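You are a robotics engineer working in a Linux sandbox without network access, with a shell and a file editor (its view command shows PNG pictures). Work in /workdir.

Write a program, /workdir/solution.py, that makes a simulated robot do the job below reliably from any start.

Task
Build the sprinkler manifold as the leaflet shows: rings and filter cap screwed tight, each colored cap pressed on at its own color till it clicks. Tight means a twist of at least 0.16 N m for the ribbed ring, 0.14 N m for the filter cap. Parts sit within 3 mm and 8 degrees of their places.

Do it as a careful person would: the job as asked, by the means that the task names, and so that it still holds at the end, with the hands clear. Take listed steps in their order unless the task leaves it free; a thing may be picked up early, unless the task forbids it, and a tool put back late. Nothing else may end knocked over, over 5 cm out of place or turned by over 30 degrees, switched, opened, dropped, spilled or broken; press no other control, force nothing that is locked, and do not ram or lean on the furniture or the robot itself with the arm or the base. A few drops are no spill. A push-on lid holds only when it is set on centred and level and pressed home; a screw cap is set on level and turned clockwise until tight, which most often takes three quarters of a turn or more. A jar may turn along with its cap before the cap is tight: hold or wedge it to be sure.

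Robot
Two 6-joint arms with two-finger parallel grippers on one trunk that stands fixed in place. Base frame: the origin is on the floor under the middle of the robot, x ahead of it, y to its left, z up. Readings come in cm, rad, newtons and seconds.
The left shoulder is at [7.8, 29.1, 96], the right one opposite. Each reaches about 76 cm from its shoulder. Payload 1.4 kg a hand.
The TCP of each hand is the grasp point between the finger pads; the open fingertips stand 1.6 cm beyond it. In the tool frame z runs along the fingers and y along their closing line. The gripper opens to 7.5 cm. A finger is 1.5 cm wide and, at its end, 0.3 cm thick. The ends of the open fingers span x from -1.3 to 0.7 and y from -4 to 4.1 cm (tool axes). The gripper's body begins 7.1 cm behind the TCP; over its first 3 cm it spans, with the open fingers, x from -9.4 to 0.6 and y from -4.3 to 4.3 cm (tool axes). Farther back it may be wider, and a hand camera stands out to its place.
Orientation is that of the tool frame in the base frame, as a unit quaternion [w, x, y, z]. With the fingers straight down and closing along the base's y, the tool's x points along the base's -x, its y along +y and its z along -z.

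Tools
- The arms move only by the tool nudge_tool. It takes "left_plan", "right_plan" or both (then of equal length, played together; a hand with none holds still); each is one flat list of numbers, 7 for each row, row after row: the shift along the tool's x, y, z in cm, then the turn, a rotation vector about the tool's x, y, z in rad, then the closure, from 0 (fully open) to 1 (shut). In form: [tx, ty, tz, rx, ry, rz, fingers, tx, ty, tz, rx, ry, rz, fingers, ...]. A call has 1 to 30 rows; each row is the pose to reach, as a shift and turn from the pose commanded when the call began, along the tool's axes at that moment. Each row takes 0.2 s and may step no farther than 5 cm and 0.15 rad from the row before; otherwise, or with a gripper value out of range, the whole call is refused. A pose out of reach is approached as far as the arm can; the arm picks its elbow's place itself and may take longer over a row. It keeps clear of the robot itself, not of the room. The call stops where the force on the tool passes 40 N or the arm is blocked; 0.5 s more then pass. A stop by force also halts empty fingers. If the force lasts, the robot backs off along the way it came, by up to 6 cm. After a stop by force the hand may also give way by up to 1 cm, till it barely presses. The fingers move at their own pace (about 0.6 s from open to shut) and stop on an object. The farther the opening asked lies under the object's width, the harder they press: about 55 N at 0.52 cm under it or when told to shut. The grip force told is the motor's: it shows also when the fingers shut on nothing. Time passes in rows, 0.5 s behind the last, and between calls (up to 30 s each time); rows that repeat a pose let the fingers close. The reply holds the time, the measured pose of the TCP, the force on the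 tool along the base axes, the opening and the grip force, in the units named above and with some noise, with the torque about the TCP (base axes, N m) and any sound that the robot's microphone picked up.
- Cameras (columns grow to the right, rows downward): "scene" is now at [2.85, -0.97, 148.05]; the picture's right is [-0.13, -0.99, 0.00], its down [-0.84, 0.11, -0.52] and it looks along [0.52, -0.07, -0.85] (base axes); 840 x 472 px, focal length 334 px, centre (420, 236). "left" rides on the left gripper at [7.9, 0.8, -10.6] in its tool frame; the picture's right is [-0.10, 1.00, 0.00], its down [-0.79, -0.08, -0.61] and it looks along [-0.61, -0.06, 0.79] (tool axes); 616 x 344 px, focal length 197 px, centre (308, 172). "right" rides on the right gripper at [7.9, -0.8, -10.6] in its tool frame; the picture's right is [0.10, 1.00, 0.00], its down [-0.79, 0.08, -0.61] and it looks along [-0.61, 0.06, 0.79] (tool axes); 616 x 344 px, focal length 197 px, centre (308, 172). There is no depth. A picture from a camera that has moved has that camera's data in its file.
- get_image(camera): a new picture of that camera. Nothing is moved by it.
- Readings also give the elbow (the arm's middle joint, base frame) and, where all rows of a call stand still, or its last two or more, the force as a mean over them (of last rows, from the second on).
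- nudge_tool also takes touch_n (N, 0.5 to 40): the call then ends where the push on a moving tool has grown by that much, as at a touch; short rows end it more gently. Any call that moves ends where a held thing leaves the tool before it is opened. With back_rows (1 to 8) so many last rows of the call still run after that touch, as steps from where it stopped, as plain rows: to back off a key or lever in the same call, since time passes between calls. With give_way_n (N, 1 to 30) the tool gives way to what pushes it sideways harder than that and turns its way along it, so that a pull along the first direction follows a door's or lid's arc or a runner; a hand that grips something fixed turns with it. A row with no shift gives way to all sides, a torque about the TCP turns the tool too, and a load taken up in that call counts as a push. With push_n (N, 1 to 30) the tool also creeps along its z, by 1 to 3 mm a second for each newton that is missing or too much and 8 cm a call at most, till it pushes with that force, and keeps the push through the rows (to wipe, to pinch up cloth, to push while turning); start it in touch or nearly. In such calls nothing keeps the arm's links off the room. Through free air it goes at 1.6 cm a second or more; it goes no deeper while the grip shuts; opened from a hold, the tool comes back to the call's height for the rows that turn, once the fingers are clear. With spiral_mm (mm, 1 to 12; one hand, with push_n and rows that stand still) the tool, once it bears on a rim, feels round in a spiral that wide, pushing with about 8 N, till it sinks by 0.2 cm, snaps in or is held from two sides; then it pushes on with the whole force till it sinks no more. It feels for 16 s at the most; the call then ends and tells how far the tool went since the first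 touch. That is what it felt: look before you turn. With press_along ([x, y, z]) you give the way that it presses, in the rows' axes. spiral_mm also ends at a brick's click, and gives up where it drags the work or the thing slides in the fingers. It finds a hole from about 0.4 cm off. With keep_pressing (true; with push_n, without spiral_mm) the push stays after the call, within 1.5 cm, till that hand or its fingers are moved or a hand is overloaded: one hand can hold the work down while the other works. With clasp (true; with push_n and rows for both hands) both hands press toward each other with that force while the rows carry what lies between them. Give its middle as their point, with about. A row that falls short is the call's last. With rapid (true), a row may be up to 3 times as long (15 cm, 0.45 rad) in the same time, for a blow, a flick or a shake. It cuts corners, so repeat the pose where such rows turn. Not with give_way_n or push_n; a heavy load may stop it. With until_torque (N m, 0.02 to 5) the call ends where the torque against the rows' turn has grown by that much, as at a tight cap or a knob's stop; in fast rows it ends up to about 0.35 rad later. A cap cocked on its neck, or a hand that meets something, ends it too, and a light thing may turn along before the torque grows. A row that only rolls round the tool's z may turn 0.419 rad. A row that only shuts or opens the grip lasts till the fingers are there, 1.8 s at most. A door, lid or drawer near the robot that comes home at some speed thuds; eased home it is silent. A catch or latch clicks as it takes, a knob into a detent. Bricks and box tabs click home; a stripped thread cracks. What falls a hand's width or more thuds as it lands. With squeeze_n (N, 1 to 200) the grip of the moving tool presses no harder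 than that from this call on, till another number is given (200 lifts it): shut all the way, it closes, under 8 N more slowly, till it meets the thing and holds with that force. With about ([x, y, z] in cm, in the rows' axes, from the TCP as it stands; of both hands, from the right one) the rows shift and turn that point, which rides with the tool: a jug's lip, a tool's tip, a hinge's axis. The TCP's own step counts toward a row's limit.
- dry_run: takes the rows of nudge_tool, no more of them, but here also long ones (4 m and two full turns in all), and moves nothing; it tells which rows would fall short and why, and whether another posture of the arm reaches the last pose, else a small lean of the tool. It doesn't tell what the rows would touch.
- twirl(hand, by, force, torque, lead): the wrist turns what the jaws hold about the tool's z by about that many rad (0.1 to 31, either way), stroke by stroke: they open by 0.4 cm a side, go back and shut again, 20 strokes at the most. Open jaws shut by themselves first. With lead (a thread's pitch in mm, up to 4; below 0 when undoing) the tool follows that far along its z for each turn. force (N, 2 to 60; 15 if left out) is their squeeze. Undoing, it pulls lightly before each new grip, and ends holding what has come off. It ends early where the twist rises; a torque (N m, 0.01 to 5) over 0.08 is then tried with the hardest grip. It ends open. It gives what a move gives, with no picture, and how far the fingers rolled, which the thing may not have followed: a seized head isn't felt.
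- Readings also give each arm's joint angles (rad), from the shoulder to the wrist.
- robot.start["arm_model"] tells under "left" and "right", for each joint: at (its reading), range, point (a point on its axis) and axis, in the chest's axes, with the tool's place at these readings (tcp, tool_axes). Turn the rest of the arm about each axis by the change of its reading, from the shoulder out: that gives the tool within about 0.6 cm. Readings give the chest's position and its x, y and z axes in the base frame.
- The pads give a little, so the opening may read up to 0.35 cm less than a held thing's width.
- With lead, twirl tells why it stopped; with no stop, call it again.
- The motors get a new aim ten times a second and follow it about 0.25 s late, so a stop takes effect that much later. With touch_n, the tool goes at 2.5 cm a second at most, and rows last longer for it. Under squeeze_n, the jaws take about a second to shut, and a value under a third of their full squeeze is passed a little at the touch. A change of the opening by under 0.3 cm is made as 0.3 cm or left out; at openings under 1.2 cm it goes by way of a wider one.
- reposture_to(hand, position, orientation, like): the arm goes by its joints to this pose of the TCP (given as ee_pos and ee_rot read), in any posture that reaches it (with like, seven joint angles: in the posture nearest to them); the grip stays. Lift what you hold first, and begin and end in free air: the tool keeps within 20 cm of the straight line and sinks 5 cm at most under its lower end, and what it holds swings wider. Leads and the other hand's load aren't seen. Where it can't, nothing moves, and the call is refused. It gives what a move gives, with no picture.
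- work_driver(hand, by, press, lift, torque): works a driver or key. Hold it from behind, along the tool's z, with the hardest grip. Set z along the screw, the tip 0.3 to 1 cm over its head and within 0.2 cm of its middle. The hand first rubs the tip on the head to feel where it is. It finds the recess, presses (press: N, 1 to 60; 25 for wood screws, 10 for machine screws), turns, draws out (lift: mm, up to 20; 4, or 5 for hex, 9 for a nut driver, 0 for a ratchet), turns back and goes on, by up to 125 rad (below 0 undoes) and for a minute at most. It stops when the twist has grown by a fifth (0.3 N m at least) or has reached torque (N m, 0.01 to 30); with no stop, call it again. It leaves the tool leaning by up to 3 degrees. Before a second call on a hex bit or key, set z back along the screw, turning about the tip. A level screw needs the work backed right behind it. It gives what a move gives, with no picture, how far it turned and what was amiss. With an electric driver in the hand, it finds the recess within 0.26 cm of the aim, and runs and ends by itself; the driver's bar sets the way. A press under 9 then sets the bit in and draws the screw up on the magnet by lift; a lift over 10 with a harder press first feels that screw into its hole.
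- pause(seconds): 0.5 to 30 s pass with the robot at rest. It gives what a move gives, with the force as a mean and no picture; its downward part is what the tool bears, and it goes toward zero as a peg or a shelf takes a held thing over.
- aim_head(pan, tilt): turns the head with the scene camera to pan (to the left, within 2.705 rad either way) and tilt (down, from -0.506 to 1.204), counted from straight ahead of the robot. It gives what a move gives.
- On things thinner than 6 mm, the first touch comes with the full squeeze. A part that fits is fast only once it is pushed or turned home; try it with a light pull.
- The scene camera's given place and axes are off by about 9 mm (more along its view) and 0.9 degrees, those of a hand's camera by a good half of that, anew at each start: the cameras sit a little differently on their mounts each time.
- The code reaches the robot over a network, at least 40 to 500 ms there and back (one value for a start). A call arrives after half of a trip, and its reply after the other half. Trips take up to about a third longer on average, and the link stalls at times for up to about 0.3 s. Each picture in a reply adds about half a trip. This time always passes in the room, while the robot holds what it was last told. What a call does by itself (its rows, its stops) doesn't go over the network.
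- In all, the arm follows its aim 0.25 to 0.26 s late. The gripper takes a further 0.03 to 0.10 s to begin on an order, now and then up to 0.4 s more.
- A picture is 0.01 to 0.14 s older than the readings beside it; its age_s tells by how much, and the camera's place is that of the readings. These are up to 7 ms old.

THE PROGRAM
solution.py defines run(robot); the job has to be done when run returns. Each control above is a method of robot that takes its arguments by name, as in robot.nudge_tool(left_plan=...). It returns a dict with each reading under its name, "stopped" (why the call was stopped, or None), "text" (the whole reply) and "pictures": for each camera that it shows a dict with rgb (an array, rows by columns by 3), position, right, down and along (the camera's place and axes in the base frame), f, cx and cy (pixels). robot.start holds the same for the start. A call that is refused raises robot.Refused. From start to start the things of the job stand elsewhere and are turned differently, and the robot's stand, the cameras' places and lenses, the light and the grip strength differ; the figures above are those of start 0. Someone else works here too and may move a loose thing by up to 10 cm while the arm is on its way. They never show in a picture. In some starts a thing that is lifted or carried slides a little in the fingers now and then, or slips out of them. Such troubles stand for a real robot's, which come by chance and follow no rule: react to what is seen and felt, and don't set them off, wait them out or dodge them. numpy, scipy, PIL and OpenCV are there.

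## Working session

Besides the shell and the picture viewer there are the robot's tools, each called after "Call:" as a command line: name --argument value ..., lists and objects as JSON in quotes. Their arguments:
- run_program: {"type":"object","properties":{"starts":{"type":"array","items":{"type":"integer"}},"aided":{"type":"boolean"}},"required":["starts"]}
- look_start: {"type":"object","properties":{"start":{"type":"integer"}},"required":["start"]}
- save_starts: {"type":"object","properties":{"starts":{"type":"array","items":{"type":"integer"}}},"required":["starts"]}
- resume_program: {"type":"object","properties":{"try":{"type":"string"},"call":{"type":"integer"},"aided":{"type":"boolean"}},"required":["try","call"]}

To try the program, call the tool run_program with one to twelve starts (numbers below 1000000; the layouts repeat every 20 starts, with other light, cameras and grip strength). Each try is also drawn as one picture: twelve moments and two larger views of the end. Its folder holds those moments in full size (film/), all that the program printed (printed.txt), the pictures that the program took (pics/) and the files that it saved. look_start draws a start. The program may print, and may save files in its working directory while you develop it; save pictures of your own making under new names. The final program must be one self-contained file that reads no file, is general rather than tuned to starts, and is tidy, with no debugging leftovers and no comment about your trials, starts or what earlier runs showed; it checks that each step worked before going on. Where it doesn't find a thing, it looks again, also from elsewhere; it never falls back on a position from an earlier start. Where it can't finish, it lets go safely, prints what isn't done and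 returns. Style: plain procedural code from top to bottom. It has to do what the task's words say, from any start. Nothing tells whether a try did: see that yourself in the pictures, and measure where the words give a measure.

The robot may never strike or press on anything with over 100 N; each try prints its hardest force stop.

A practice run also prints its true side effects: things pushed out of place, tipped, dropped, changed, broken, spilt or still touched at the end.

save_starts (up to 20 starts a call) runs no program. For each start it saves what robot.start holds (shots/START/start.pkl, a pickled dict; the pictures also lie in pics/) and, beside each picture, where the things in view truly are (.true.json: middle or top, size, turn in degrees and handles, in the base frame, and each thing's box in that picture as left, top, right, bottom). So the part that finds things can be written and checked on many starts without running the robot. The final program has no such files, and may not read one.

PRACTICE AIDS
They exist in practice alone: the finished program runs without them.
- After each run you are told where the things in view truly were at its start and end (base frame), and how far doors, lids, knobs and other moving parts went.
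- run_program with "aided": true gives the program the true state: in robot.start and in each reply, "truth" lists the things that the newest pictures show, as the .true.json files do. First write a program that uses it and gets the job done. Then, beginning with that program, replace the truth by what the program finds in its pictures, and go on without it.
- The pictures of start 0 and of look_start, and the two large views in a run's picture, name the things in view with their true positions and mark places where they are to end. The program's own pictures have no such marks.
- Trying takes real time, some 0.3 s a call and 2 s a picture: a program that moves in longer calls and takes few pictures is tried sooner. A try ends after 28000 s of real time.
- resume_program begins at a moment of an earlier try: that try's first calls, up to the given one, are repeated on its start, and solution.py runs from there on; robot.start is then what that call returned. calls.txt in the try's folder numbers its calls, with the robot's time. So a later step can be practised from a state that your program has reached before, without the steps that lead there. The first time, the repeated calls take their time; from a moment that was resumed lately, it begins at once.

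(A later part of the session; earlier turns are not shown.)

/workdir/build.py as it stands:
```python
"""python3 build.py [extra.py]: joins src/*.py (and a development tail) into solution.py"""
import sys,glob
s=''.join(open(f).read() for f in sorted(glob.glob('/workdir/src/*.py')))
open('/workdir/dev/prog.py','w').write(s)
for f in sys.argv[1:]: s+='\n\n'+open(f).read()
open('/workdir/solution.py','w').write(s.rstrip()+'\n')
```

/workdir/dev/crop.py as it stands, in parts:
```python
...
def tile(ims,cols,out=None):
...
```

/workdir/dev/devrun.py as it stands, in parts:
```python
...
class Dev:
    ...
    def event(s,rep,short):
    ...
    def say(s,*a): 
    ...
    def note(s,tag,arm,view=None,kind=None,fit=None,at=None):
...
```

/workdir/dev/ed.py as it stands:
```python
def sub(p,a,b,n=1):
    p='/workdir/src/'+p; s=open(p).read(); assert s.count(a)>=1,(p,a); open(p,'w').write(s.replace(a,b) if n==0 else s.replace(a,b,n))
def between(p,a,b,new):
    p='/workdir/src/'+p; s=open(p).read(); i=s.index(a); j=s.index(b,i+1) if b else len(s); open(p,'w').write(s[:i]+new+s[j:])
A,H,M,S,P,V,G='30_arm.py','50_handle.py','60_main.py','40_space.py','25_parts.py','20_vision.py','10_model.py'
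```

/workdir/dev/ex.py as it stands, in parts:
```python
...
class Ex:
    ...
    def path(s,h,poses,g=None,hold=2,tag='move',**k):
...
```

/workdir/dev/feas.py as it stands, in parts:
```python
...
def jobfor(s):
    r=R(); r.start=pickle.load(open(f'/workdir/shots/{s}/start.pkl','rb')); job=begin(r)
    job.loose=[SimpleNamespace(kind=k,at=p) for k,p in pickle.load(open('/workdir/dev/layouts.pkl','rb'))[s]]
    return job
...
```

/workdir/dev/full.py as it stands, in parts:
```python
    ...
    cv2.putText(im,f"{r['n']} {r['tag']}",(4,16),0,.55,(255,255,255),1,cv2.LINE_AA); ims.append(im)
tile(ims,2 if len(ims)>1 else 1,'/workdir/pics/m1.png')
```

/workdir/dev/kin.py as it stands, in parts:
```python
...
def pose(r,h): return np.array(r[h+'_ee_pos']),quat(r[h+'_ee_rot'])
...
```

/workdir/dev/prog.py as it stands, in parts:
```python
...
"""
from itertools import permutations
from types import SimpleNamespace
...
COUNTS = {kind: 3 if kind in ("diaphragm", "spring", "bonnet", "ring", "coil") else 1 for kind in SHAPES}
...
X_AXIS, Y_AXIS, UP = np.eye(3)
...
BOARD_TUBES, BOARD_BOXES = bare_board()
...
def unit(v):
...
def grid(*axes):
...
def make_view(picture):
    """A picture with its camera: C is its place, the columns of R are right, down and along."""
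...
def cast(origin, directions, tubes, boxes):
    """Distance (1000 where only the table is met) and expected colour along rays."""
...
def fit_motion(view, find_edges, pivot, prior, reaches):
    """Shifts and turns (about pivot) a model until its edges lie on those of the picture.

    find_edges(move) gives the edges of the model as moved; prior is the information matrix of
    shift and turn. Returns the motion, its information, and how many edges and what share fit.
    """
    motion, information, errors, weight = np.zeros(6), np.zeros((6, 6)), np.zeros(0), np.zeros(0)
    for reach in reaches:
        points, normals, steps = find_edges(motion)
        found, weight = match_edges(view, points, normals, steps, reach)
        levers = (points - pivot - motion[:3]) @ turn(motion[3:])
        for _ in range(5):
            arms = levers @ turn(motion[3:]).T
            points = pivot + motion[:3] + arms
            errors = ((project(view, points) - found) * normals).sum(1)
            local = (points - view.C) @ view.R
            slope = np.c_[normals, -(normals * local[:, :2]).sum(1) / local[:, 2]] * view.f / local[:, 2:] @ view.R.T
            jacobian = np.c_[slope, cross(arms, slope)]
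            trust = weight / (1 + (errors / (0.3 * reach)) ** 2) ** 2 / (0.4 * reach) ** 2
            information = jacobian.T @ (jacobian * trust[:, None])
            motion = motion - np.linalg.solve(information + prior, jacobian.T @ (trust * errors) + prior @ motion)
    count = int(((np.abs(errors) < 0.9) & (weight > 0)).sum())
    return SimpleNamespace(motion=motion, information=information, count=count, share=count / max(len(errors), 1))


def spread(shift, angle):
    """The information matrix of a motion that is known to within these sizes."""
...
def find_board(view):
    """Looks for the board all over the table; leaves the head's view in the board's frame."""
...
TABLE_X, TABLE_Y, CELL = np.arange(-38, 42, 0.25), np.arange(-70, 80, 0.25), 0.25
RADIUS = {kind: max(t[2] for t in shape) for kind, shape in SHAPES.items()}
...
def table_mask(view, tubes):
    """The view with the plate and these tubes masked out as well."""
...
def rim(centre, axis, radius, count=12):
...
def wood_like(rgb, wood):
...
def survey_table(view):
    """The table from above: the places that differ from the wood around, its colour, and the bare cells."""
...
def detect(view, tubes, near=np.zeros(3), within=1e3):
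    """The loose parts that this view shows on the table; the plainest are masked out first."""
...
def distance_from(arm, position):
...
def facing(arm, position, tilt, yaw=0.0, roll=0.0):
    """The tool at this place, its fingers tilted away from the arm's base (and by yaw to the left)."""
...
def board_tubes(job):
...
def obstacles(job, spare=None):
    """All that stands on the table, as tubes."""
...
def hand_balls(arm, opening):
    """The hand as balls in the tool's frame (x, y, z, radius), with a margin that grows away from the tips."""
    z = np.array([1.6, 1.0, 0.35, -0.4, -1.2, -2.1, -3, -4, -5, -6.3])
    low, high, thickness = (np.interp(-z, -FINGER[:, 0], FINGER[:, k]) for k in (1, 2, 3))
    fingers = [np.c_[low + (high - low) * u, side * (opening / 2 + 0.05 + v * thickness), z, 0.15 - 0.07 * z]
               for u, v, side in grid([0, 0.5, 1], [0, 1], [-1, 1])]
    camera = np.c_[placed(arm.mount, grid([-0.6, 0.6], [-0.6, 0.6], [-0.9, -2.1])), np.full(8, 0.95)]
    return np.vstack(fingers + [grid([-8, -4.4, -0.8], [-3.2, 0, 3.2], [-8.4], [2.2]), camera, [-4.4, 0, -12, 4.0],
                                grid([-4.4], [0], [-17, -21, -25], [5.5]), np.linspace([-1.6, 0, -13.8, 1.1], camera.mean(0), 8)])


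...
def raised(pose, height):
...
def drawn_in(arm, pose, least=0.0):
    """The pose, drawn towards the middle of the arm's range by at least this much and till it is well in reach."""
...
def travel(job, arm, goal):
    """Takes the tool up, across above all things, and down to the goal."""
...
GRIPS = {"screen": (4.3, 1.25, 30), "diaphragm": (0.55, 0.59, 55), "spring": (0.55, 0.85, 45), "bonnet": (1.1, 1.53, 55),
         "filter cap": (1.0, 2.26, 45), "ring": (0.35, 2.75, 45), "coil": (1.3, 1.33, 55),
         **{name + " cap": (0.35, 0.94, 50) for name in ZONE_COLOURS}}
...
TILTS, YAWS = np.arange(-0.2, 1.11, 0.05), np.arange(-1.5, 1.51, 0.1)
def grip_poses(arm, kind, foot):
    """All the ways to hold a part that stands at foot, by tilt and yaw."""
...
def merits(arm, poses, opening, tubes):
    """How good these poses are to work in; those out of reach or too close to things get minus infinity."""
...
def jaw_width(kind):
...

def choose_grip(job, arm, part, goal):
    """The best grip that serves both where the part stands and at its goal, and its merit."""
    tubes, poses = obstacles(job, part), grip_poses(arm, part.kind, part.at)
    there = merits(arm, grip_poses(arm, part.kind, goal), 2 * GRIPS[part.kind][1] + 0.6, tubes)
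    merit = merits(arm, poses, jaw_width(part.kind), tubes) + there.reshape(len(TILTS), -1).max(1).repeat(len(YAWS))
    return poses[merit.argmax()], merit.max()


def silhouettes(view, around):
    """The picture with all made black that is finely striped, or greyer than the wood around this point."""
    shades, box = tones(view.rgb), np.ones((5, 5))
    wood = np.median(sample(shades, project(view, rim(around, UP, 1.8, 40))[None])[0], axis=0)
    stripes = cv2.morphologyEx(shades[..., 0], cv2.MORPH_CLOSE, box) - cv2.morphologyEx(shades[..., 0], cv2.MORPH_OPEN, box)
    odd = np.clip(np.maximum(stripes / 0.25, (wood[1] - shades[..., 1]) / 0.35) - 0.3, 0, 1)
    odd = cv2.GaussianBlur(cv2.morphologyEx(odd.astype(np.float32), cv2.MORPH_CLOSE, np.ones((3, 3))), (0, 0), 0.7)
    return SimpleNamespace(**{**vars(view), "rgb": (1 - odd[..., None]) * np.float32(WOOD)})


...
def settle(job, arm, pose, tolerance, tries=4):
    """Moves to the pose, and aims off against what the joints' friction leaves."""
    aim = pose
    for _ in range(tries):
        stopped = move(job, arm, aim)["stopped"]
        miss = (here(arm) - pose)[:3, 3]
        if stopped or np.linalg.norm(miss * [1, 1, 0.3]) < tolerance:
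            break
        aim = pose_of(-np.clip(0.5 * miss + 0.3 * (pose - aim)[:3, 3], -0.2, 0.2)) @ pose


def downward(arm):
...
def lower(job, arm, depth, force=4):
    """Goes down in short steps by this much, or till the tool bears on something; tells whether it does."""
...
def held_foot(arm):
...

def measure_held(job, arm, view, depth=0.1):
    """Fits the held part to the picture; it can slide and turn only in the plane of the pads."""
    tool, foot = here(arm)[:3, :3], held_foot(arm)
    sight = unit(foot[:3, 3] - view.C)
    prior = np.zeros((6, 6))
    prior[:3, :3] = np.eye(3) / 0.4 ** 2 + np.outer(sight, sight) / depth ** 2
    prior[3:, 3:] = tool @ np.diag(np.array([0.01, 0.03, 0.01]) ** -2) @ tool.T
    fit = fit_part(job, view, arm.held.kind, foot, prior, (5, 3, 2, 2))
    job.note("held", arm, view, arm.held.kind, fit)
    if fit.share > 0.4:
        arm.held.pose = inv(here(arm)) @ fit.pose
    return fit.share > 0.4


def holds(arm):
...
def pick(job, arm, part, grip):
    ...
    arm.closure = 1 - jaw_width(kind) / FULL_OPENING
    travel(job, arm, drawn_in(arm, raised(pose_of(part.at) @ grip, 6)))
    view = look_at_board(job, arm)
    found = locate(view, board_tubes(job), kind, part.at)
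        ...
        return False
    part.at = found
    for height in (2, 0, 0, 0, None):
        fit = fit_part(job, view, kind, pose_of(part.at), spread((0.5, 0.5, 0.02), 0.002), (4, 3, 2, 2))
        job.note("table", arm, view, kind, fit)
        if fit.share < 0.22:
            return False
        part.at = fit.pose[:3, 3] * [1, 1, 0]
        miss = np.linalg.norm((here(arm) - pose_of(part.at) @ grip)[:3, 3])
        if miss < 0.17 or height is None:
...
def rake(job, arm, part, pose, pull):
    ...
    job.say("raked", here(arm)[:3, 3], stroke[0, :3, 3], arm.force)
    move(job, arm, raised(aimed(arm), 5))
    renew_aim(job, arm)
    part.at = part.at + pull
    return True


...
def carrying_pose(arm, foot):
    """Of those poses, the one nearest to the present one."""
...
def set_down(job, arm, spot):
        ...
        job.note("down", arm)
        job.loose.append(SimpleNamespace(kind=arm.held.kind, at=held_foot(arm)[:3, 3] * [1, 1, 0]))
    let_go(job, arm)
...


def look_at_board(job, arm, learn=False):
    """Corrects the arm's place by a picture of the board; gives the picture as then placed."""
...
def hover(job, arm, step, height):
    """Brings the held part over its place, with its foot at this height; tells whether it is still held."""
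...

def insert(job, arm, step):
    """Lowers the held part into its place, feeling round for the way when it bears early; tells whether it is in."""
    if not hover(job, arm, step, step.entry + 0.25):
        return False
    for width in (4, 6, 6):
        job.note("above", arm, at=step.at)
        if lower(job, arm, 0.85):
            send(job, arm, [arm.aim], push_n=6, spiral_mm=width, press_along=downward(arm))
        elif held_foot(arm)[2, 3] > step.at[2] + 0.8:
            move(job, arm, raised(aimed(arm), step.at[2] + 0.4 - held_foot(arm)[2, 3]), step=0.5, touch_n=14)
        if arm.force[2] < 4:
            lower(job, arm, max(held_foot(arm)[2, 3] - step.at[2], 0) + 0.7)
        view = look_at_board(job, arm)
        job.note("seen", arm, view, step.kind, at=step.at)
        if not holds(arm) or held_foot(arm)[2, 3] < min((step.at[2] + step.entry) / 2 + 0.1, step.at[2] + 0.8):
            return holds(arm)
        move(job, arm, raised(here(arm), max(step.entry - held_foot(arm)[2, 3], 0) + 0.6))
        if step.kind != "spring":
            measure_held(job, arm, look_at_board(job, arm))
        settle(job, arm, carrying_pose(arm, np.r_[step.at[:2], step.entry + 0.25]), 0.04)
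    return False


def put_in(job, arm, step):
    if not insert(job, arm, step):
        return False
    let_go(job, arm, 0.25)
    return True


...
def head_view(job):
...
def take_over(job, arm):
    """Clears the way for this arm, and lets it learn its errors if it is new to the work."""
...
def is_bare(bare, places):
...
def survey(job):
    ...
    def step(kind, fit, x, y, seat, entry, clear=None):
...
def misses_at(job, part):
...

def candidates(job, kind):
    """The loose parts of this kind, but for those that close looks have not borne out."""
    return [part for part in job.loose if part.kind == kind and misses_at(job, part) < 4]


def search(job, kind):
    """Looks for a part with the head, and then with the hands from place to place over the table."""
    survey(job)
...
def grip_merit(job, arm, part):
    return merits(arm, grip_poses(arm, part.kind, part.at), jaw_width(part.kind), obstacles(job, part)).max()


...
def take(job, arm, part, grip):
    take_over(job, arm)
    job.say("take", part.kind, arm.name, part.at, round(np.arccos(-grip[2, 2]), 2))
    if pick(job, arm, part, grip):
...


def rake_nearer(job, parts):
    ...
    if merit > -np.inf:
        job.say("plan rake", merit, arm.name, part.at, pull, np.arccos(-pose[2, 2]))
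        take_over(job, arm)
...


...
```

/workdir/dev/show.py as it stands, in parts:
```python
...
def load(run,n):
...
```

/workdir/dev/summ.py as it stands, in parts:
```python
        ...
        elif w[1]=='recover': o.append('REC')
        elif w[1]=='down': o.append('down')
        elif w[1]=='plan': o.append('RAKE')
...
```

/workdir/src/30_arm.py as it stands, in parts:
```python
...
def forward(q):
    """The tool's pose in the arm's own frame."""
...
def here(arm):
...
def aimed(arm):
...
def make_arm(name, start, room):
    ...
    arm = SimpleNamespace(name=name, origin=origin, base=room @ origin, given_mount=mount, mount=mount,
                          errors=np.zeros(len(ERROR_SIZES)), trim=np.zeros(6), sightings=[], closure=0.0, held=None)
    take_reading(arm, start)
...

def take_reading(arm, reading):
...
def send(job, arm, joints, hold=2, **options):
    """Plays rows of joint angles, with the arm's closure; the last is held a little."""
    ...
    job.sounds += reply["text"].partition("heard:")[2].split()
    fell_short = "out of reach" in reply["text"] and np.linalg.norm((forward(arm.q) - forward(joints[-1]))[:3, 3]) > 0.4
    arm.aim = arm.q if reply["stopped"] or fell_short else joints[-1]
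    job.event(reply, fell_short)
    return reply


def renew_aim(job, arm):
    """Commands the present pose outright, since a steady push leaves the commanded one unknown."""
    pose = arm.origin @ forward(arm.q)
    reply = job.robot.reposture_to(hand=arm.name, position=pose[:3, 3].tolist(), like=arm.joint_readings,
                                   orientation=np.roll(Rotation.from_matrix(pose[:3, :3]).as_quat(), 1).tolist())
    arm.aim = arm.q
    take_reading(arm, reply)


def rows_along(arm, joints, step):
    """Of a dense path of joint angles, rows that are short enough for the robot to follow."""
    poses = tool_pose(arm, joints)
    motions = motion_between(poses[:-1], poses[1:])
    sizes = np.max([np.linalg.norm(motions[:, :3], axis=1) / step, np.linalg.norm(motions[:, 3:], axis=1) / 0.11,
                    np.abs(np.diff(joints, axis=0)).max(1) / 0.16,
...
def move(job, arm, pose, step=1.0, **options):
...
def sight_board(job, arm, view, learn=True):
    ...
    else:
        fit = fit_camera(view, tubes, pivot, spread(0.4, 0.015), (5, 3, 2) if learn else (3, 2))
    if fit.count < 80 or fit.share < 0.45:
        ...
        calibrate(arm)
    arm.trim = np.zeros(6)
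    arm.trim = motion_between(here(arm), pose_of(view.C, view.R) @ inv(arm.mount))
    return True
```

```bash
cd /workdir/dev && cat > /tmp/e.py <<'E'
import sys; sys.path.insert(0,'/workdir/dev')
from ed import *
sub(A,"sightings=[], closure=0.0, held=None)","sightings=[], closure=0.0, held=None,\n                          aim_known=False)")
between(A,'    fell_short = "out of reach"','def rows_along','''    fell_short = "out of reach" in reply["text"] and np.linalg.norm((forward(arm.q) - forward(joints[-1]))[:3, 3]) > 0.4
    arm.aim = arm.q if reply["stopped"] or fell_short else joints[-1]
    arm.aim_known &= not reply["stopped"] and "out of reach" not in reply["text"]
    job.event(reply, fell_short)
    if "push_n" in options and not reply["stopped"]:
        renew_aim(job, arm)
    return reply


def renew_aim(job, arm):
    """Commands the present pose outright, since a stop or a steady push leaves the commanded one unknown."""
    pose, arm.aim, arm.aim_known = arm.origin @ forward(arm.q), arm.q, False
    with suppress(job.robot.Refused):
        take_reading(arm, job.robot.reposture_to(hand=arm.name, position=pose[:3, 3].tolist(), like=arm.joint_readings,
                                                 orientation=np.roll(Rotation.from_matrix(pose[:3, :3]).as_quat(), 1).tolist()))
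        arm.aim_known = True
    job.say("renew", arm.aim_known, (forward(arm.q) - forward(arm.aim))[:3, 3])


''')
sub(G,"from itertools import permutations","from contextlib import suppress\nfrom itertools import permutations")
sub(S,"""    arm.trim = np.zeros(6)
    return reply
""","""    arm.trim = np.zeros(6)
    if not arm.aim_known:
        renew_aim(job, arm)
    return reply
""")
sub(H,"""    move(job, arm, raised(aimed(arm), 5))
    renew_aim(job, arm)
""","""    move(job, arm, raised(aimed(arm), 5))
""")
sub(A,"spread(0.4, 0.015), (5, 3, 2) if learn else (3, 2))","spread(0.4, 0.015), (8, 5, 3, 2))")
sub(S,"""    return np.vstack(fingers + [grid([-8, -4.4, -0.8], [-3.2, 0, 3.2], [-8.4], [2.2]), camera, [-4.4, 0, -12, 4.0],
                                grid([-4.4], [0], [-17, -21, -25], [5.5]), np.linspace([-1.6, 0, -13.8, 1.1], camera.mean(0), 8)])
""","""    body = [grid([-8, -4.4, -0.8], [-3.2, 0, 3.2], [-8.4], [2.2]), grid([-8.6, -7, -5.4], np.linspace(-3.4, 3.4, 5), [-6.3], [1.4]),
            [-4.4, 0, -12, 4.0], grid([-4.4], [0], [-17, -21, -25], [5.5])]
    return np.vstack(fingers + body + [camera, np.linspace([-1.6, 0, -13.8, 1.1], camera.mean(0), 8)])
""")
sub(V,"""    return SimpleNamespace(motion=motion, information=information, count=count, share=count / max(len(errors), 1))""",
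"""    return SimpleNamespace(motion=motion, information=information, expected=len(errors), count=count, share=count / max(len(errors), 1))""")
sub(H,"def measure_held(job, arm, view, depth=0.1):","def measure_held(job, arm, view):")
sub(H,"""    prior[:3, :3] = np.eye(3) / 0.4 ** 2 + np.outer(sight, sight) / depth ** 2
""","""    prior[:3, :3] = np.eye(3) / 0.4 ** 2 + np.outer(sight, sight) * (RADIUS[arm.held.kind] < 1) / 0.15 ** 2
""")
sub(H,"foot, prior, (5, 3, 2, 2))","foot, prior, (7, 5, 3, 2, 2))")
between(H,"def choose_grip","def silhouettes",'''def grip_merits(job, arm, part):
    """All the grips on a loose part, and their merits; it counts against a grip if the board hides the part from the camera."""
    poses, middle = grip_poses(arm, part.kind, part.at), part.at + 0.5 * UP
    merit = merits(arm, poses, jaw_width(part.kind), obstacles(job, part))
    for height, cost in ((0, 0.1), (2, 0.2), (5, 1.0)):
        merit -= cost * (cast(middle, unit(raised(poses @ arm.mount, height)[:, :3, 3] - middle), board_tubes(job), BOARD_BOXES)[0] < 1e3)
    return poses, merit


def choose_grip(job, arm, part, goal):
    """The best grip that serves both where the part stands and at its goal, and its merit."""
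    poses, merit = grip_merits(job, arm, part)
    there = merits(arm, grip_poses(arm, part.kind, goal), 2 * GRIPS[part.kind][1] + 0.6, obstacles(job, part))
    merit += there.reshape(len(TILTS), -1).max(1).repeat(len(YAWS))
    return poses[merit.argmax()], merit.max()


''')
sub(M,"    return merits(arm, grip_poses(arm, part.kind, part.at), jaw_width(part.kind), obstacles(job, part)).max()","    return grip_merits(job, arm, part)[1].max()")
sub(H,"""spread((0.5, 0.5, 0.02), 0.002), (4, 3, 2, 2))
        job.note("table", arm, view, kind, fit)
        if fit.share < 0.22:
            return False
        part.at = fit.pose[:3, 3] * [1, 1, 0]
""","""spread((0.4, 0.4, 0.02), 0.002), (7, 4, 3, 2, 2))
        job.note("table", arm, view, kind, fit)
        if fit.share > 0.22:
            part.at = fit.pose[:3, 3] * [1, 1, 0]
        elif fit.expected > 30:
            return False
""")
sub(H,"-0.2, 0.2)) @ pose","-0.25, 0.25)) @ pose")
between(H,"def insert","def put_in",'''def insert(job, arm, step):
    """Lowers the held part into its place, feeling round for the way when it bears early; tells whether it is in."""
    if not hover(job, arm, step, step.entry + 0.25):
        return False
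    inside = min((step.at[2] + step.entry) / 2 + 0.05, step.at[2] + 0.8)
    for width in (4, 5, 6):
        job.note("above", arm, at=step.at)
        if lower(job, arm, 0.85, 5) and held_foot(arm)[2, 3] > inside:
            send(job, arm, [arm.aim], push_n=6, spiral_mm=width, press_along=downward(arm))
        elif held_foot(arm)[2, 3] > step.at[2] + 1.2:
            move(job, arm, raised(aimed(arm), step.at[2] + 0.5 - held_foot(arm)[2, 3]), step=0.5, touch_n=14)
        if arm.force[2] < 5:
            lower(job, arm, max(held_foot(arm)[2, 3] - step.at[2], 0) + 0.7, 5)
        view = look_at_board(job, arm)
        job.note("seen", arm, view, step.kind, at=step.at)
        if not holds(arm) or held_foot(arm)[2, 3] < inside:
            return holds(arm)
        move(job, arm, raised(here(arm), max(step.entry - held_foot(arm)[2, 3], 0) + 0.8))
        renew_aim(job, arm)
        view = look_at_board(job, arm)
        if step.kind != "spring":
            measure_held(job, arm, view)
        settle(job, arm, carrying_pose(arm, np.r_[step.at[:2], step.entry + 0.25]), 0.04)
    return False


''')
sub(M,"round(np.arccos(-grip[2, 2]), 2))","round(np.arccos(min(1, -grip[2, 2])), 2))")
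sub(M,"""job.say("plan rake", merit, arm.name, part.at, pull, np.arccos(-pose[2, 2]))""","""job.say("plan rake", merit, arm.name, part.at, pull)""")
E
python3 /tmp/e.py; cd ../runs; awk '$1>=251 && $1<=275' 026_start14/notes.txt | grep stock | cut -c1-500; head -2 026_start14/notes.txt | cut -c1-600; cat ../dev/feas.py | head -30
```

```text
253 stock [('red cap', -19, -3), ('blue cap', -7, -24), ('yellow cap', -14, -11), ('bonnet', 19, 29), ('ring', 11, -28), ('filter cap', 1, 52), ('ring', -10, -31), ('coil', -14, -19), ('coil', 6, -41), ('ring', 1, -26), ('bonnet', -2, 40), ('bonnet', -12, 28), ('coil', 12, -19)]
255 stock [('blue cap', -7, -24), ('coil', 6, -41), ('coil', -14, -19), ('yellow cap', -14, -11), ('ring', -10, -31), ('coil', 9, -29), ('coil', 0, -27), ('red cap', -19, -3), ('bonnet', 19, 29), ('filter cap', 1, 52), ('bonnet', -2, 40), ('bonnet', -12, 28), ('coil', 12, -19)]
257 stock [('coil', 11, -19), ('coil', 6, -41), ('ring', 10, -28), ('ring', 1, -26), ('blue cap', -7, -24), ('coil', -14, -19), ('yellow cap', -14, -11), ('ring', -10, -31), ('red cap', -19, -3), ('bonnet', 19, 29), ('filter cap', 1, 52), ('bonnet', -2, 40), ('bonnet', -12, 28)]
259 stock [('bonnet', -2, 40), ('bonnet', 19, 29), ('ring', 10, -28), ('coil', 11, -18), ('coil', 6, -40), ('ring', 1, -26), ('spring', 20, -23), ('coil', 1, 52), ('blue cap', -7, -24), ('coil', -14, -19), ('yellow cap', -14, -11), ('ring', -10, -31), ('red cap', -19, -3), ('bonnet', -12, 28)]
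261 stock [('red cap', -19, -3), ('blue cap', -7, -24), ('yellow cap', -14, -11), ('bonnet', 19, 29), ('ring', 11, -28), ('filter cap', 1, 52), ('coil', -14, -19), ('coil', 6, -41), ('ring', 1, -26), ('ring', -10, -31), ('bonnet', -2, 40), ('bonnet', -12, 28), ('coil', 12, -19), ('spring', 20, -23)]
263 stock [('blue cap', -7, -24), ('coil', 6, -41), ('coil', -14, -19), ('yellow cap', -14, -11), ('ring', -10, -31), ('coil', 9, -29), ('coil', 0, -27), ('red cap', -19, -3), ('bonnet', 19, 29), ('filter cap', 1, 52), ('bonnet', -2, 40), ('bonnet', -12, 28), ('coil', 12, -19), ('spring', 20, -23)]
265 stock [('coil', 11, -19), ('coil', 6, -41), ('ring', 10, -28), ('ring', 1, -26), ('blue cap', -7, -24), ('coil', -14, -19), ('yellow cap', -14, -11), ('ring', -10, -31), ('red cap', -19, -3), ('bonnet', 19, 29), ('filter cap', 1, 52), ('bonnet', -2, 40), ('bonnet', -12, 28), ('spring', 20, -23)]
267 stock [('bonnet', -2, 41), ('bonnet', 19, 29), ('ring', 10, -28), ('coil', 11, -18), ('coil', 6, -40), ('ring', 1, -26), ('coil', 1, 52), ('diaphragm', 21, -22), ('blue cap', -7, -24), ('coil', -14, -19), ('yellow cap', -14, -11), ('ring', -10, -31), ('red cap', -19, -3), ('bonnet', -12, 28)]
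269 stock [('red cap', -19, -3), ('yellow cap', -14, -11), ('ring', 10, -28), ('blue cap', -7, -24), ('coil', -14, -19), ('ring', 1, -26), ('spring', -22, 3), ('coil', 11, -19), ('bonnet', -12, 28), ('ring', -10, -31), ('spring', 1, 58), ('bonnet', -2, 41), ('bonnet', 19, 29), ('coil', 6, -40), ('coil', 1, 52), ('diaphragm', 21, -22)]
274 stock [('red cap', -19, -3), ('blue cap', -7, -24), ('yellow cap', -14, -11), ('bonnet', 19, 29), ('ring', 11, -28), ('filter cap', 1, 52), ('coil', -14, -19), ('coil', 6, -41), ('ring', -10, -31), ('ring', 1, -26), ('bonnet', -2, 40), ('bonnet', -12, 28), ('coil', 12, -19), ('spring', -22, 3), ('diaphragm', 21, -22)]
3 stock [('red cap', -19, -3), ('blue cap', -7, -24), ('yellow cap', -14, -11), ('bonnet', 19, 29), ('ring', 11, -28), ('diaphragm', 1, 25), ('coil', -14, -19), ('filter cap', 1, 52), ('bonnet', -2, 40), ('diaphragm', -15, 41), ('screen', 14, 19), ('ring', 1, -26), ('coil', 6, -41), ('ring', -10, -31), ('diaphragm', 6, 33), ('bonnet', -12, 28), ('coil', 12, -19), ('spring', 14, 2), ('spring', -16, 3)]
3 ['red cap', 'blue cap', 'yellow cap'] [ 21. -24.] [23. 18.]
from labelled import *
import sys
class R: pass
def jobfor(s):
    r=R(); r.start=pickle.load(open(f'/workdir/shots/{s}/start.pkl','rb')); job=begin(r)
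    job.loose=[SimpleNamespace(kind=k,at=p) for k,p in pickle.load(open('/workdir/dev/layouts.pkl','rb'))[s]]
    return job
if __name__=='__main__':
  for s in range(20):
    job=jobfor(s); o=[]
    for part in job.loose:
        m={n:choose_grip(job,a,part,part.at) for n,a in job.arms.items()}
        n=max(m,key=lambda n:m[n][1]); g,me=m[n]
        d=min(distance_from(a,part.at) for a in job.arms.values())
        if me<0.9: o.append(f"{part.kind}{part.at[:2].round().astype(int).tolist()} {n[0]} d{d:.1f} m{me:.1f} t{np.arccos(-g[2,2]):.2f}")
    ease=[[round(float(merits(a,grip_poses(a,st.kind,st.at),2*GRIPS[st.kind][1]+.6,obstacles(job)).max()),1) for a in job.arms.values()] for st in [leaflet_steps()[k] for k in (0,1,2,3)]]
    print(s,len(job.loose),inv(job.room)[:2,3].round(),ease,o)
```

```bash
cd /workdir/dev && cat > head.py <<'E'
import sys; from show import *
ims=[]
for a in sys.argv[1:]:
    run,n=a.split(':'); im=load(run,int(n))[...,::-1]; im=cv2.resize(im,None,fx=1.1,fy=1.1,interpolation=cv2.INTER_CUBIC); cv2.putText(im,a,(4,16),0,.55,(255,255,255),1,cv2.LINE_AA); ims.append(im)
tile(ims,min(2,len(ims)),'/workdir/pics/m1.png')
E
python3 head.py 026_start14:3 026_start14:253
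```

```text
(no output)
```

View /workdir/pics/m1.png

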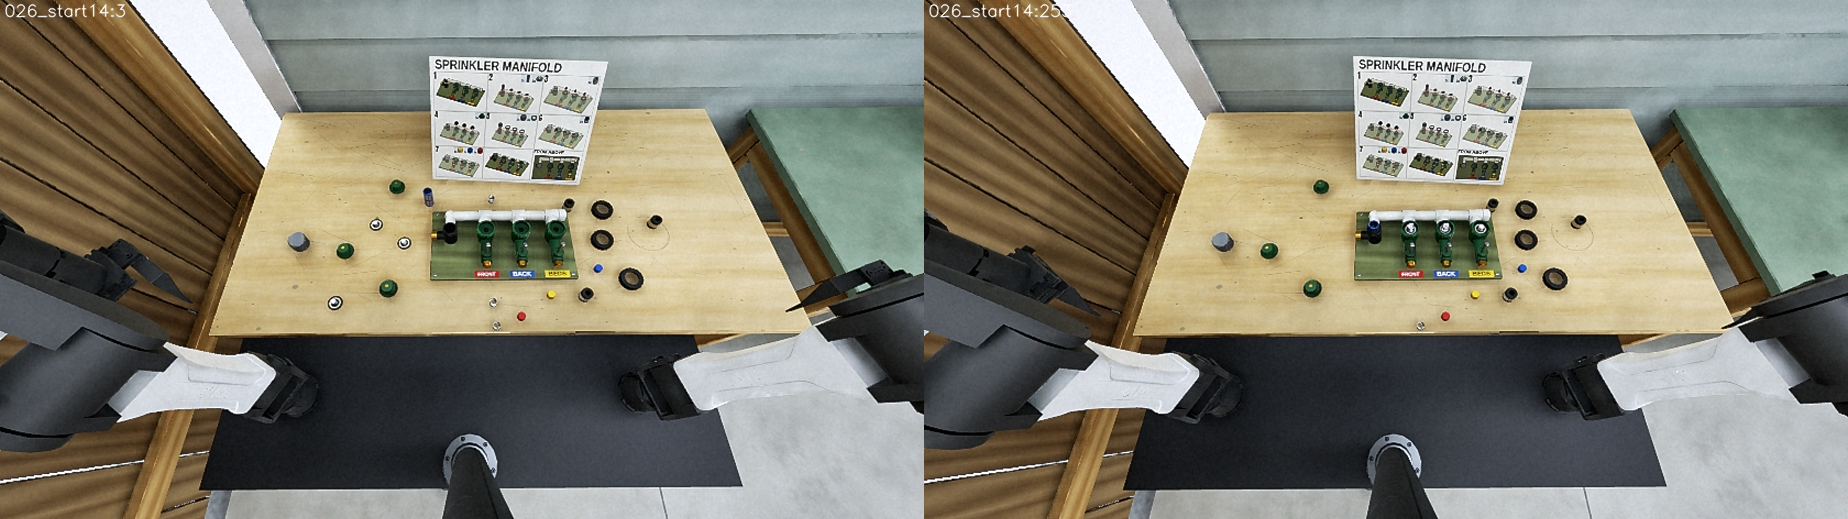

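```bash
cd /workdir/dev && ls; ls ../shots | wc -l; ls ../shots | sort -n | tr '\n' ' ' | cut -c1-300; echo; cat labelled.py; python3 -c "
import json;d=json.load(open('/workdir/shots/14/pics/000_scene.true.json'));print(str(d)[:700])"
```

```text
__pycache__
an1.py
an2.py
an3.py
an4.py
an5.py
ba.py
ba0.py
ba1.pkl
ba2.pkl
ba3.pkl
bias.py
board.py
body.py
calls.py
colfit.py
crop.py
depth.py
det1.py
det2.py
det3.py
det4.py
det5.py
devrun.py
ed.py
ex.py
far.py
feas.py
fing.pkl
fing.py
full.py
harness.py
head.py
heads.pkl
kcal.py
kin.py
labelled.py
layouts.pkl
lowers.py
off.py
off2.py
plan.py
plot.py
prog.py
refit.py
shapes.py
shapes2.py
sheet.py
show.py
shownotes.py
summ.py
t1.py
t2.py
t3.py
tab.py
texts.py
tz.py
vis.py
wall.py
20
0 1 2 3 4 5 6 7 8 9 10 11 12 13 14 15 16 17 18 19 

import sys; sys.path.insert(0,'/workdir/dev')
from show import *
def mask_hand(v,mount,op):
    w=SimpleNamespace(**{**vars(v),'C':mount[:3,3],'R':mount[:3,:3]}); h=np.zeros_like(v.hidden)
    for c in (finger_corners(op,-1),finger_corners(op,1),grid([-9.4,.9],[-5,5],[-6.3,-9])): cv2.fillConvexPoly(h,cv2.convexHull(project(w,c.reshape(-1,3)).astype(np.int32)),1)
    v.hidden=cv2.dilate(h,np.ones((5,5)))
H=pickle.load(open('/workdir/dev/heads.pkl','rb'))
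for d in H: d['view'].rgb=d['view'].rgb.astype(np.float32)
mounts={(s,n):M for s,n,M in pickle.load(open('/workdir/dev/fing.pkl','rb'))[1]}
def hands(step=1):
    for s in (1,2,3,4):
        job,out=pickle.load(open(f'/workdir/runs/007_start{s}/survey.pkl','rb'))
        for o in [o for o in out if o['fit'].share>.5 and not o['small']][::step]:
            v=vw(load(f'007_start{s}',o['n']),o['seen']@job.arms[o['name']].mount,o['f']); mask_hand(v,mounts[s,o['name']],o['opening'])
            yield dict(s=s,n=o['n'],view=v,parts=H[s]['parts'])
def parked():
    for s in (1,2,3,4):
        log=pickle.load(open(f'/workdir/runs/007_start{s}/log.pkl','rb')); n=[i for i,l in enumerate(log) if l[0]=='get_image'][0]
        v=make_view(dict(log[n][2]['pictures']['scene'],rgb=load(f'007_start{s}',n))); find_board(v); yield dict(s=s,n=n,view=v,parts=H[s]['parts'])
{'time_s': 0.0, 'things': [{'name': 'valve diaphragm', 'centre': [43.2, 16.2, 74.8], 'size': [3.6, 3.6, 1.6], 'yaw': -160.0, 'tilt': 0, 'foot_top_z': [74.0, 75.6], 'box': [361, 215, 374, 227]}, {'name': 'valve spring', 'centre': [21.0, -6.7, 74.8], 'size': [1.7, 1.7, 1.6], 'yaw': -67.0, 'tilt': 0, 'foot_top_z': [74.0, 75.6], 'box': [448, 292, 455, 300]}, {'name': 'valve bonnet', 'centre': [61.2, 19.4, 75.3], 'size': [4.5, 4.5, 2.6], 'yaw': 147.0, 'tilt': 0, 'foot_top_z': [74.0, 76.5]}, {'name': 'solenoid coil', 'centre': [28.0, -28.2, 75.5], 'size': [2.7, 2.7, 3.0], 'yaw': 8.0, 'tilt': 0, 'foot_top_z': [74.0, 77.0], 'box': [526, 261, 540, 275]}, {'name': 'valve diaphragm', 'centre': [26.9, 3
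```

```bash
cd /workdir/dev && cat > /tmp/e.py <<'E'
import sys; sys.path.insert(0,'/workdir/dev')
from ed import *
between(M,"def take_stock","def leaflet_wall",'''def survey(job):
    """Brings the bare cells of the table and the list of loose parts up to date by a picture of the head; gives that."""
    view, tubes = head_view(job), board_tubes(job)
    _, wood, job.bare = survey_table(table_mask(view, tubes))
    surroundings = cv2.morphologyEx(np.uint8(~wood_like(view.rgb, wood)), cv2.MORPH_OPEN, np.ones((33, 33)))
    table = SimpleNamespace(**{**vars(view), "hidden": cv2.dilate(surroundings, np.ones((5, 5)))})
    found = [match for match in detect(table, tubes) if -26 < match.at[0] < 34 and abs(match.at[1]) < 64]
    job.loose = found + [part for part in job.loose if is_bare(job.bare, part.at + rim(0, UP, 0.5 * RADIUS[part.kind])).mean() < 0.7
                         and all(np.linalg.norm(part.at - match.at) > 2 for match in found)]
    job.say("stock", [(p.kind, *p.at[:2].round().astype(int).tolist()) for p in job.loose])
    return view


''')
between(M,"def search","def free_spots",'''def search(job, kind):
    """Looks for a part with the head, and then with the hands from place to place over the table."""
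    survey(job)
    for spot in np.array([(14, -10, 0), (14, 10, 0), (-16, -10, 0), (-16, 10, 0), (-12, -32, 0), (10, -32, 0), (-12, 32, 0),
                          (10, 32, 0), (-2, 50, 0), (-2, -50, 0)]):
        if candidates(job, kind):
            break
        arm = min(job.arms.values(), key=lambda arm: distance_from(arm, spot))
        take_over(job, arm)
        arm.closure = 0.0
        travel(job, arm, drawn_in(arm, facing(arm, spot + [-4, 0, 16], 0.0)))
        for match in detect(look_at_board(job, arm), board_tubes(job), spot, 17):
            if match.kind == kind:
                job.say("sought", kind, match.at, match.share)
                job.loose = [part for part in job.loose if np.linalg.norm(part.at - match.at) > 2] + [match]
    return candidates(job, kind)


''')
E
python3 /tmp/e.py; cd ..; python3 build.py exp/full.py; cd dev; cat > hd.py <<'E'
import sys; from show import *
import prog,collections,time
for run in sys.argv[1:]:
    log=pickle.load(open(f'/workdir/runs/{run}/log.pkl','rb')); n=[i for i,l in enumerate(log) if l[0]=='get_image' and l[1]['camera']=='scene'][0]
    v=make_view(dict(log[n][2]['pictures']['scene'],rgb=load(run,n))); find_board(v); prog.head_view=lambda job:v
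    job=SimpleNamespace(built=[],loose=[],say=lambda *a:None); t=time.time(); prog.survey(job)
    c=collections.Counter(p.kind for p in job.loose)
    print(run,len(job.loose),{k:c[k]-COUNTS[k] for k in COUNTS if c[k]!=COUNTS[k]},[(p.kind,*p.at[:2].round().tolist(),round(float(p.share),2)) for p in job.loose if c[p.kind]>COUNTS[p.kind] or p.share<.55],round(time.time()-t,1))
E
python3 hd.py $(cd ../runs; ls -d 026* 025* 021* 007*) | cut -c1-220
```

```text
007_start1 20 {} [] 0.9
007_start2 20 {} [] 1.0
007_start3 24 {'spring': 1, 'filter cap': 1, 'coil': 2} [('coil', -8.0, -33.0, 0.96), ('coil', 7.0, -30.0, 0.95), ('coil', -15.0, -26.0, 0.95), ('filter cap', 3.0, 23.0, 0.92), ('spring', -20.0, -15.0, 0.85), ('spring', 
007_start4 21 {'coil': 1} [('coil', 15.0, -21.0, 0.91), ('coil', -14.0, -15.0, 0.9), ('coil', 8.0, -42.0, 0.88), ('coil', -26.0, 45.0, 0.7)] 0.9
021_start0 20 {} [] 1.1
021_start14 21 {'spring': 1} [('spring', 14.0, 2.0, 0.81), ('spring', -24.0, -60.0, 0.78), ('spring', -16.0, 3.0, 0.7), ('spring', -21.0, 3.0, 0.65)] 1.1
021_start2 20 {} [] 1.0
021_start3 24 {'spring': 1, 'filter cap': 1, 'coil': 2} [('coil', 7.0, -30.0, 0.96), ('coil', -8.0, -33.0, 0.96), ('coil', -15.0, -26.0, 0.95), ('filter cap', 3.0, 23.0, 0.92), ('spring', -20.0, -15.0, 0.84), ('spring', 
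021_start6 20 {} [('spring', -13.0, -2.0, 0.53)] 0.9
021_start9 20 {} [] 1.1
025_start0 20 {} [] 1.2
025_start12 20 {} [] 1.0
025_start17 21 {'coil': 1} [('coil', 15.0, -27.0, 0.95), ('coil', 16.0, -20.0, 0.93), ('coil', 24.0, -29.0, 0.93), ('coil', -26.0, 39.0, 0.64)] 1.4
025_start2 20 {} [] 1.0
025_start3 24 {'spring': 1, 'filter cap': 1, 'coil': 2} [('coil', 7.0, -30.0, 0.96), ('coil', -8.0, -33.0, 0.96), ('coil', -15.0, -26.0, 0.95), ('filter cap', 3.0, 23.0, 0.92), ('spring', -20.0, -15.0, 0.85), ('spring', 
026_start0 20 {} [] 1.1
026_start10 22 {'spring': 1, 'coil': 1} [('coil', 14.0, -38.0, 0.95), ('coil', 4.0, -44.0, 0.94), ('coil', -18.0, -23.0, 0.92), ('spring', 17.0, -1.0, 0.83), ('spring', -19.0, -8.0, 0.76), ('spring', -12.0, -5.0, 0.75), 
026_start12 20 {} [] 1.1
026_start14 21 {'spring': 1} [('spring', 14.0, 2.0, 0.81), ('spring', -16.0, 3.0, 0.7), ('spring', -25.0, -60.0, 0.7), ('spring', -21.0, 3.0, 0.65)] 1.1
026_start17 21 {'coil': 1} [('coil', 15.0, -27.0, 0.95), ('coil', 16.0, -20.0, 0.93), ('coil', 24.0, -29.0, 0.93), ('coil', -26.0, 39.0, 0.65)] 1.4
026_start3 24 {'spring': 1, 'filter cap': 1, 'coil': 2} [('coil', 7.0, -30.0, 0.96), ('coil', -8.0, -33.0, 0.96), ('coil', -15.0, -26.0, 0.95), ('filter cap', 3.0, 23.0, 0.92), ('spring', -20.0, -15.0, 0.84), ('spring', 
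026_start6 20 {} [('spring', -13.0, -2.0, 0.54)] 0.9
026_start9 20 {} [] 1.1
```

```bash
cd /workdir/dev && cat > /tmp/e.py <<'E'
import sys; sys.path.insert(0,'/workdir/dev')
from ed import *
sub(M,"    found = [match for match in detect(table, tubes) if -26 < match.at[0] < 34 and abs(match.at[1]) < 64]",
"    front = TABLE_X[np.argmax(job.bare.mean(1) > 0.5)]\n    found = [match for match in detect(table, tubes) if front + 0.5 < match.at[0] < 34 and abs(match.at[1]) < 64]")
E
python3 /tmp/e.py; cd ..; python3 build.py exp/full.py; cd dev; sed -i 's/if c\[p.kind\]>COUNTS\[p.kind\] or p.share<.55\]/if c[p.kind]>COUNTS[p.kind] and p.share<.8 or p.share<.55],TABLE_X[np.argmax(job.bare.mean(1) > 0.5)]/' hd.py; python3 hd.py $(cd ../runs; ls -d 026* 025_start2 007*) | cut -c1-220
```

```text
007_start1 20 {} [] -24.0 0.9
007_start2 20 {} [] -24.25 1.0
007_start3 22 {'spring': 1, 'filter cap': 1} [('spring', -17.0, 0.0, 0.76), ('spring', -16.0, 24.0, 0.73), ('filter cap', 24.0, -24.0, 0.54), ('spring', 22.0, -6.0, 0.59)] -23.25 1.3
007_start4 20 {} [] -23.5 0.9
025_start2 20 {} [] -24.25 1.0
026_start0 20 {} [] -23.25 1.2
026_start10 21 {'spring': 1} [('spring', -19.0, -8.0, 0.76), ('spring', -12.0, -5.0, 0.75), ('spring', 25.0, -23.0, 0.56)] -23.75 1.2
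026_start12 20 {} [] -23.5 1.0
026_start14 20 {} [] -23.25 1.1
026_start17 20 {} [] -24.0 1.3
026_start3 22 {'spring': 1, 'filter cap': 1} [('spring', -16.0, 0.0, 0.76), ('spring', -16.0, 24.0, 0.73), ('filter cap', 24.0, -24.0, 0.54), ('spring', 22.0, -6.0, 0.59)] -23.25 1.3
026_start6 20 {} [('spring', -13.0, -2.0, 0.54)] -23.25 0.9
026_start9 20 {} [] -24.0 1.1
```

```bash
cd /workdir/dev && cat > /tmp/e.py <<'E'
import sys; sys.path.insert(0,'/workdir/dev')
from ed import *
between(M,"def candidates","def search",'''def candidates(job, kind):
    """The plainest loose parts of this kind, as many as there can be, but for those that close looks have not borne out."""
    parts = [part for part in job.loose if part.kind == kind and misses_at(job, part) < 4]
    return parts[:COUNTS[kind] - sum(part.kind == kind for part in job.built)]


''')
sub(M,"job.loose = [part for part in job.loose if np.linalg.norm(part.at - match.at) > 2] + [match]","job.loose = [match] + [part for part in job.loose if np.linalg.norm(part.at - match.at) > 2]")
sub(H,"job.loose.append(SimpleNamespace(kind=arm.held.kind, at=held_foot(arm)[:3, 3] * [1, 1, 0]))","job.loose.insert(0, SimpleNamespace(kind=arm.held.kind, at=held_foot(arm)[:3, 3] * [1, 1, 0]))")
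E
python3 /tmp/e.py; cd ..; python3 build.py exp/full.py; cd dev; sed -i "s/elif w\[1\]=='down'/elif w[1]=='renew' and w[2]=='False': o.append('NORENEW')\n        elif w[1]=='sought': o.append('SOUGHT')\n        elif w[1]=='down'/" summ.py; python3 shownotes.py 026_start17 "r['tag']=='placed'" x
```

```text
(no output)
```

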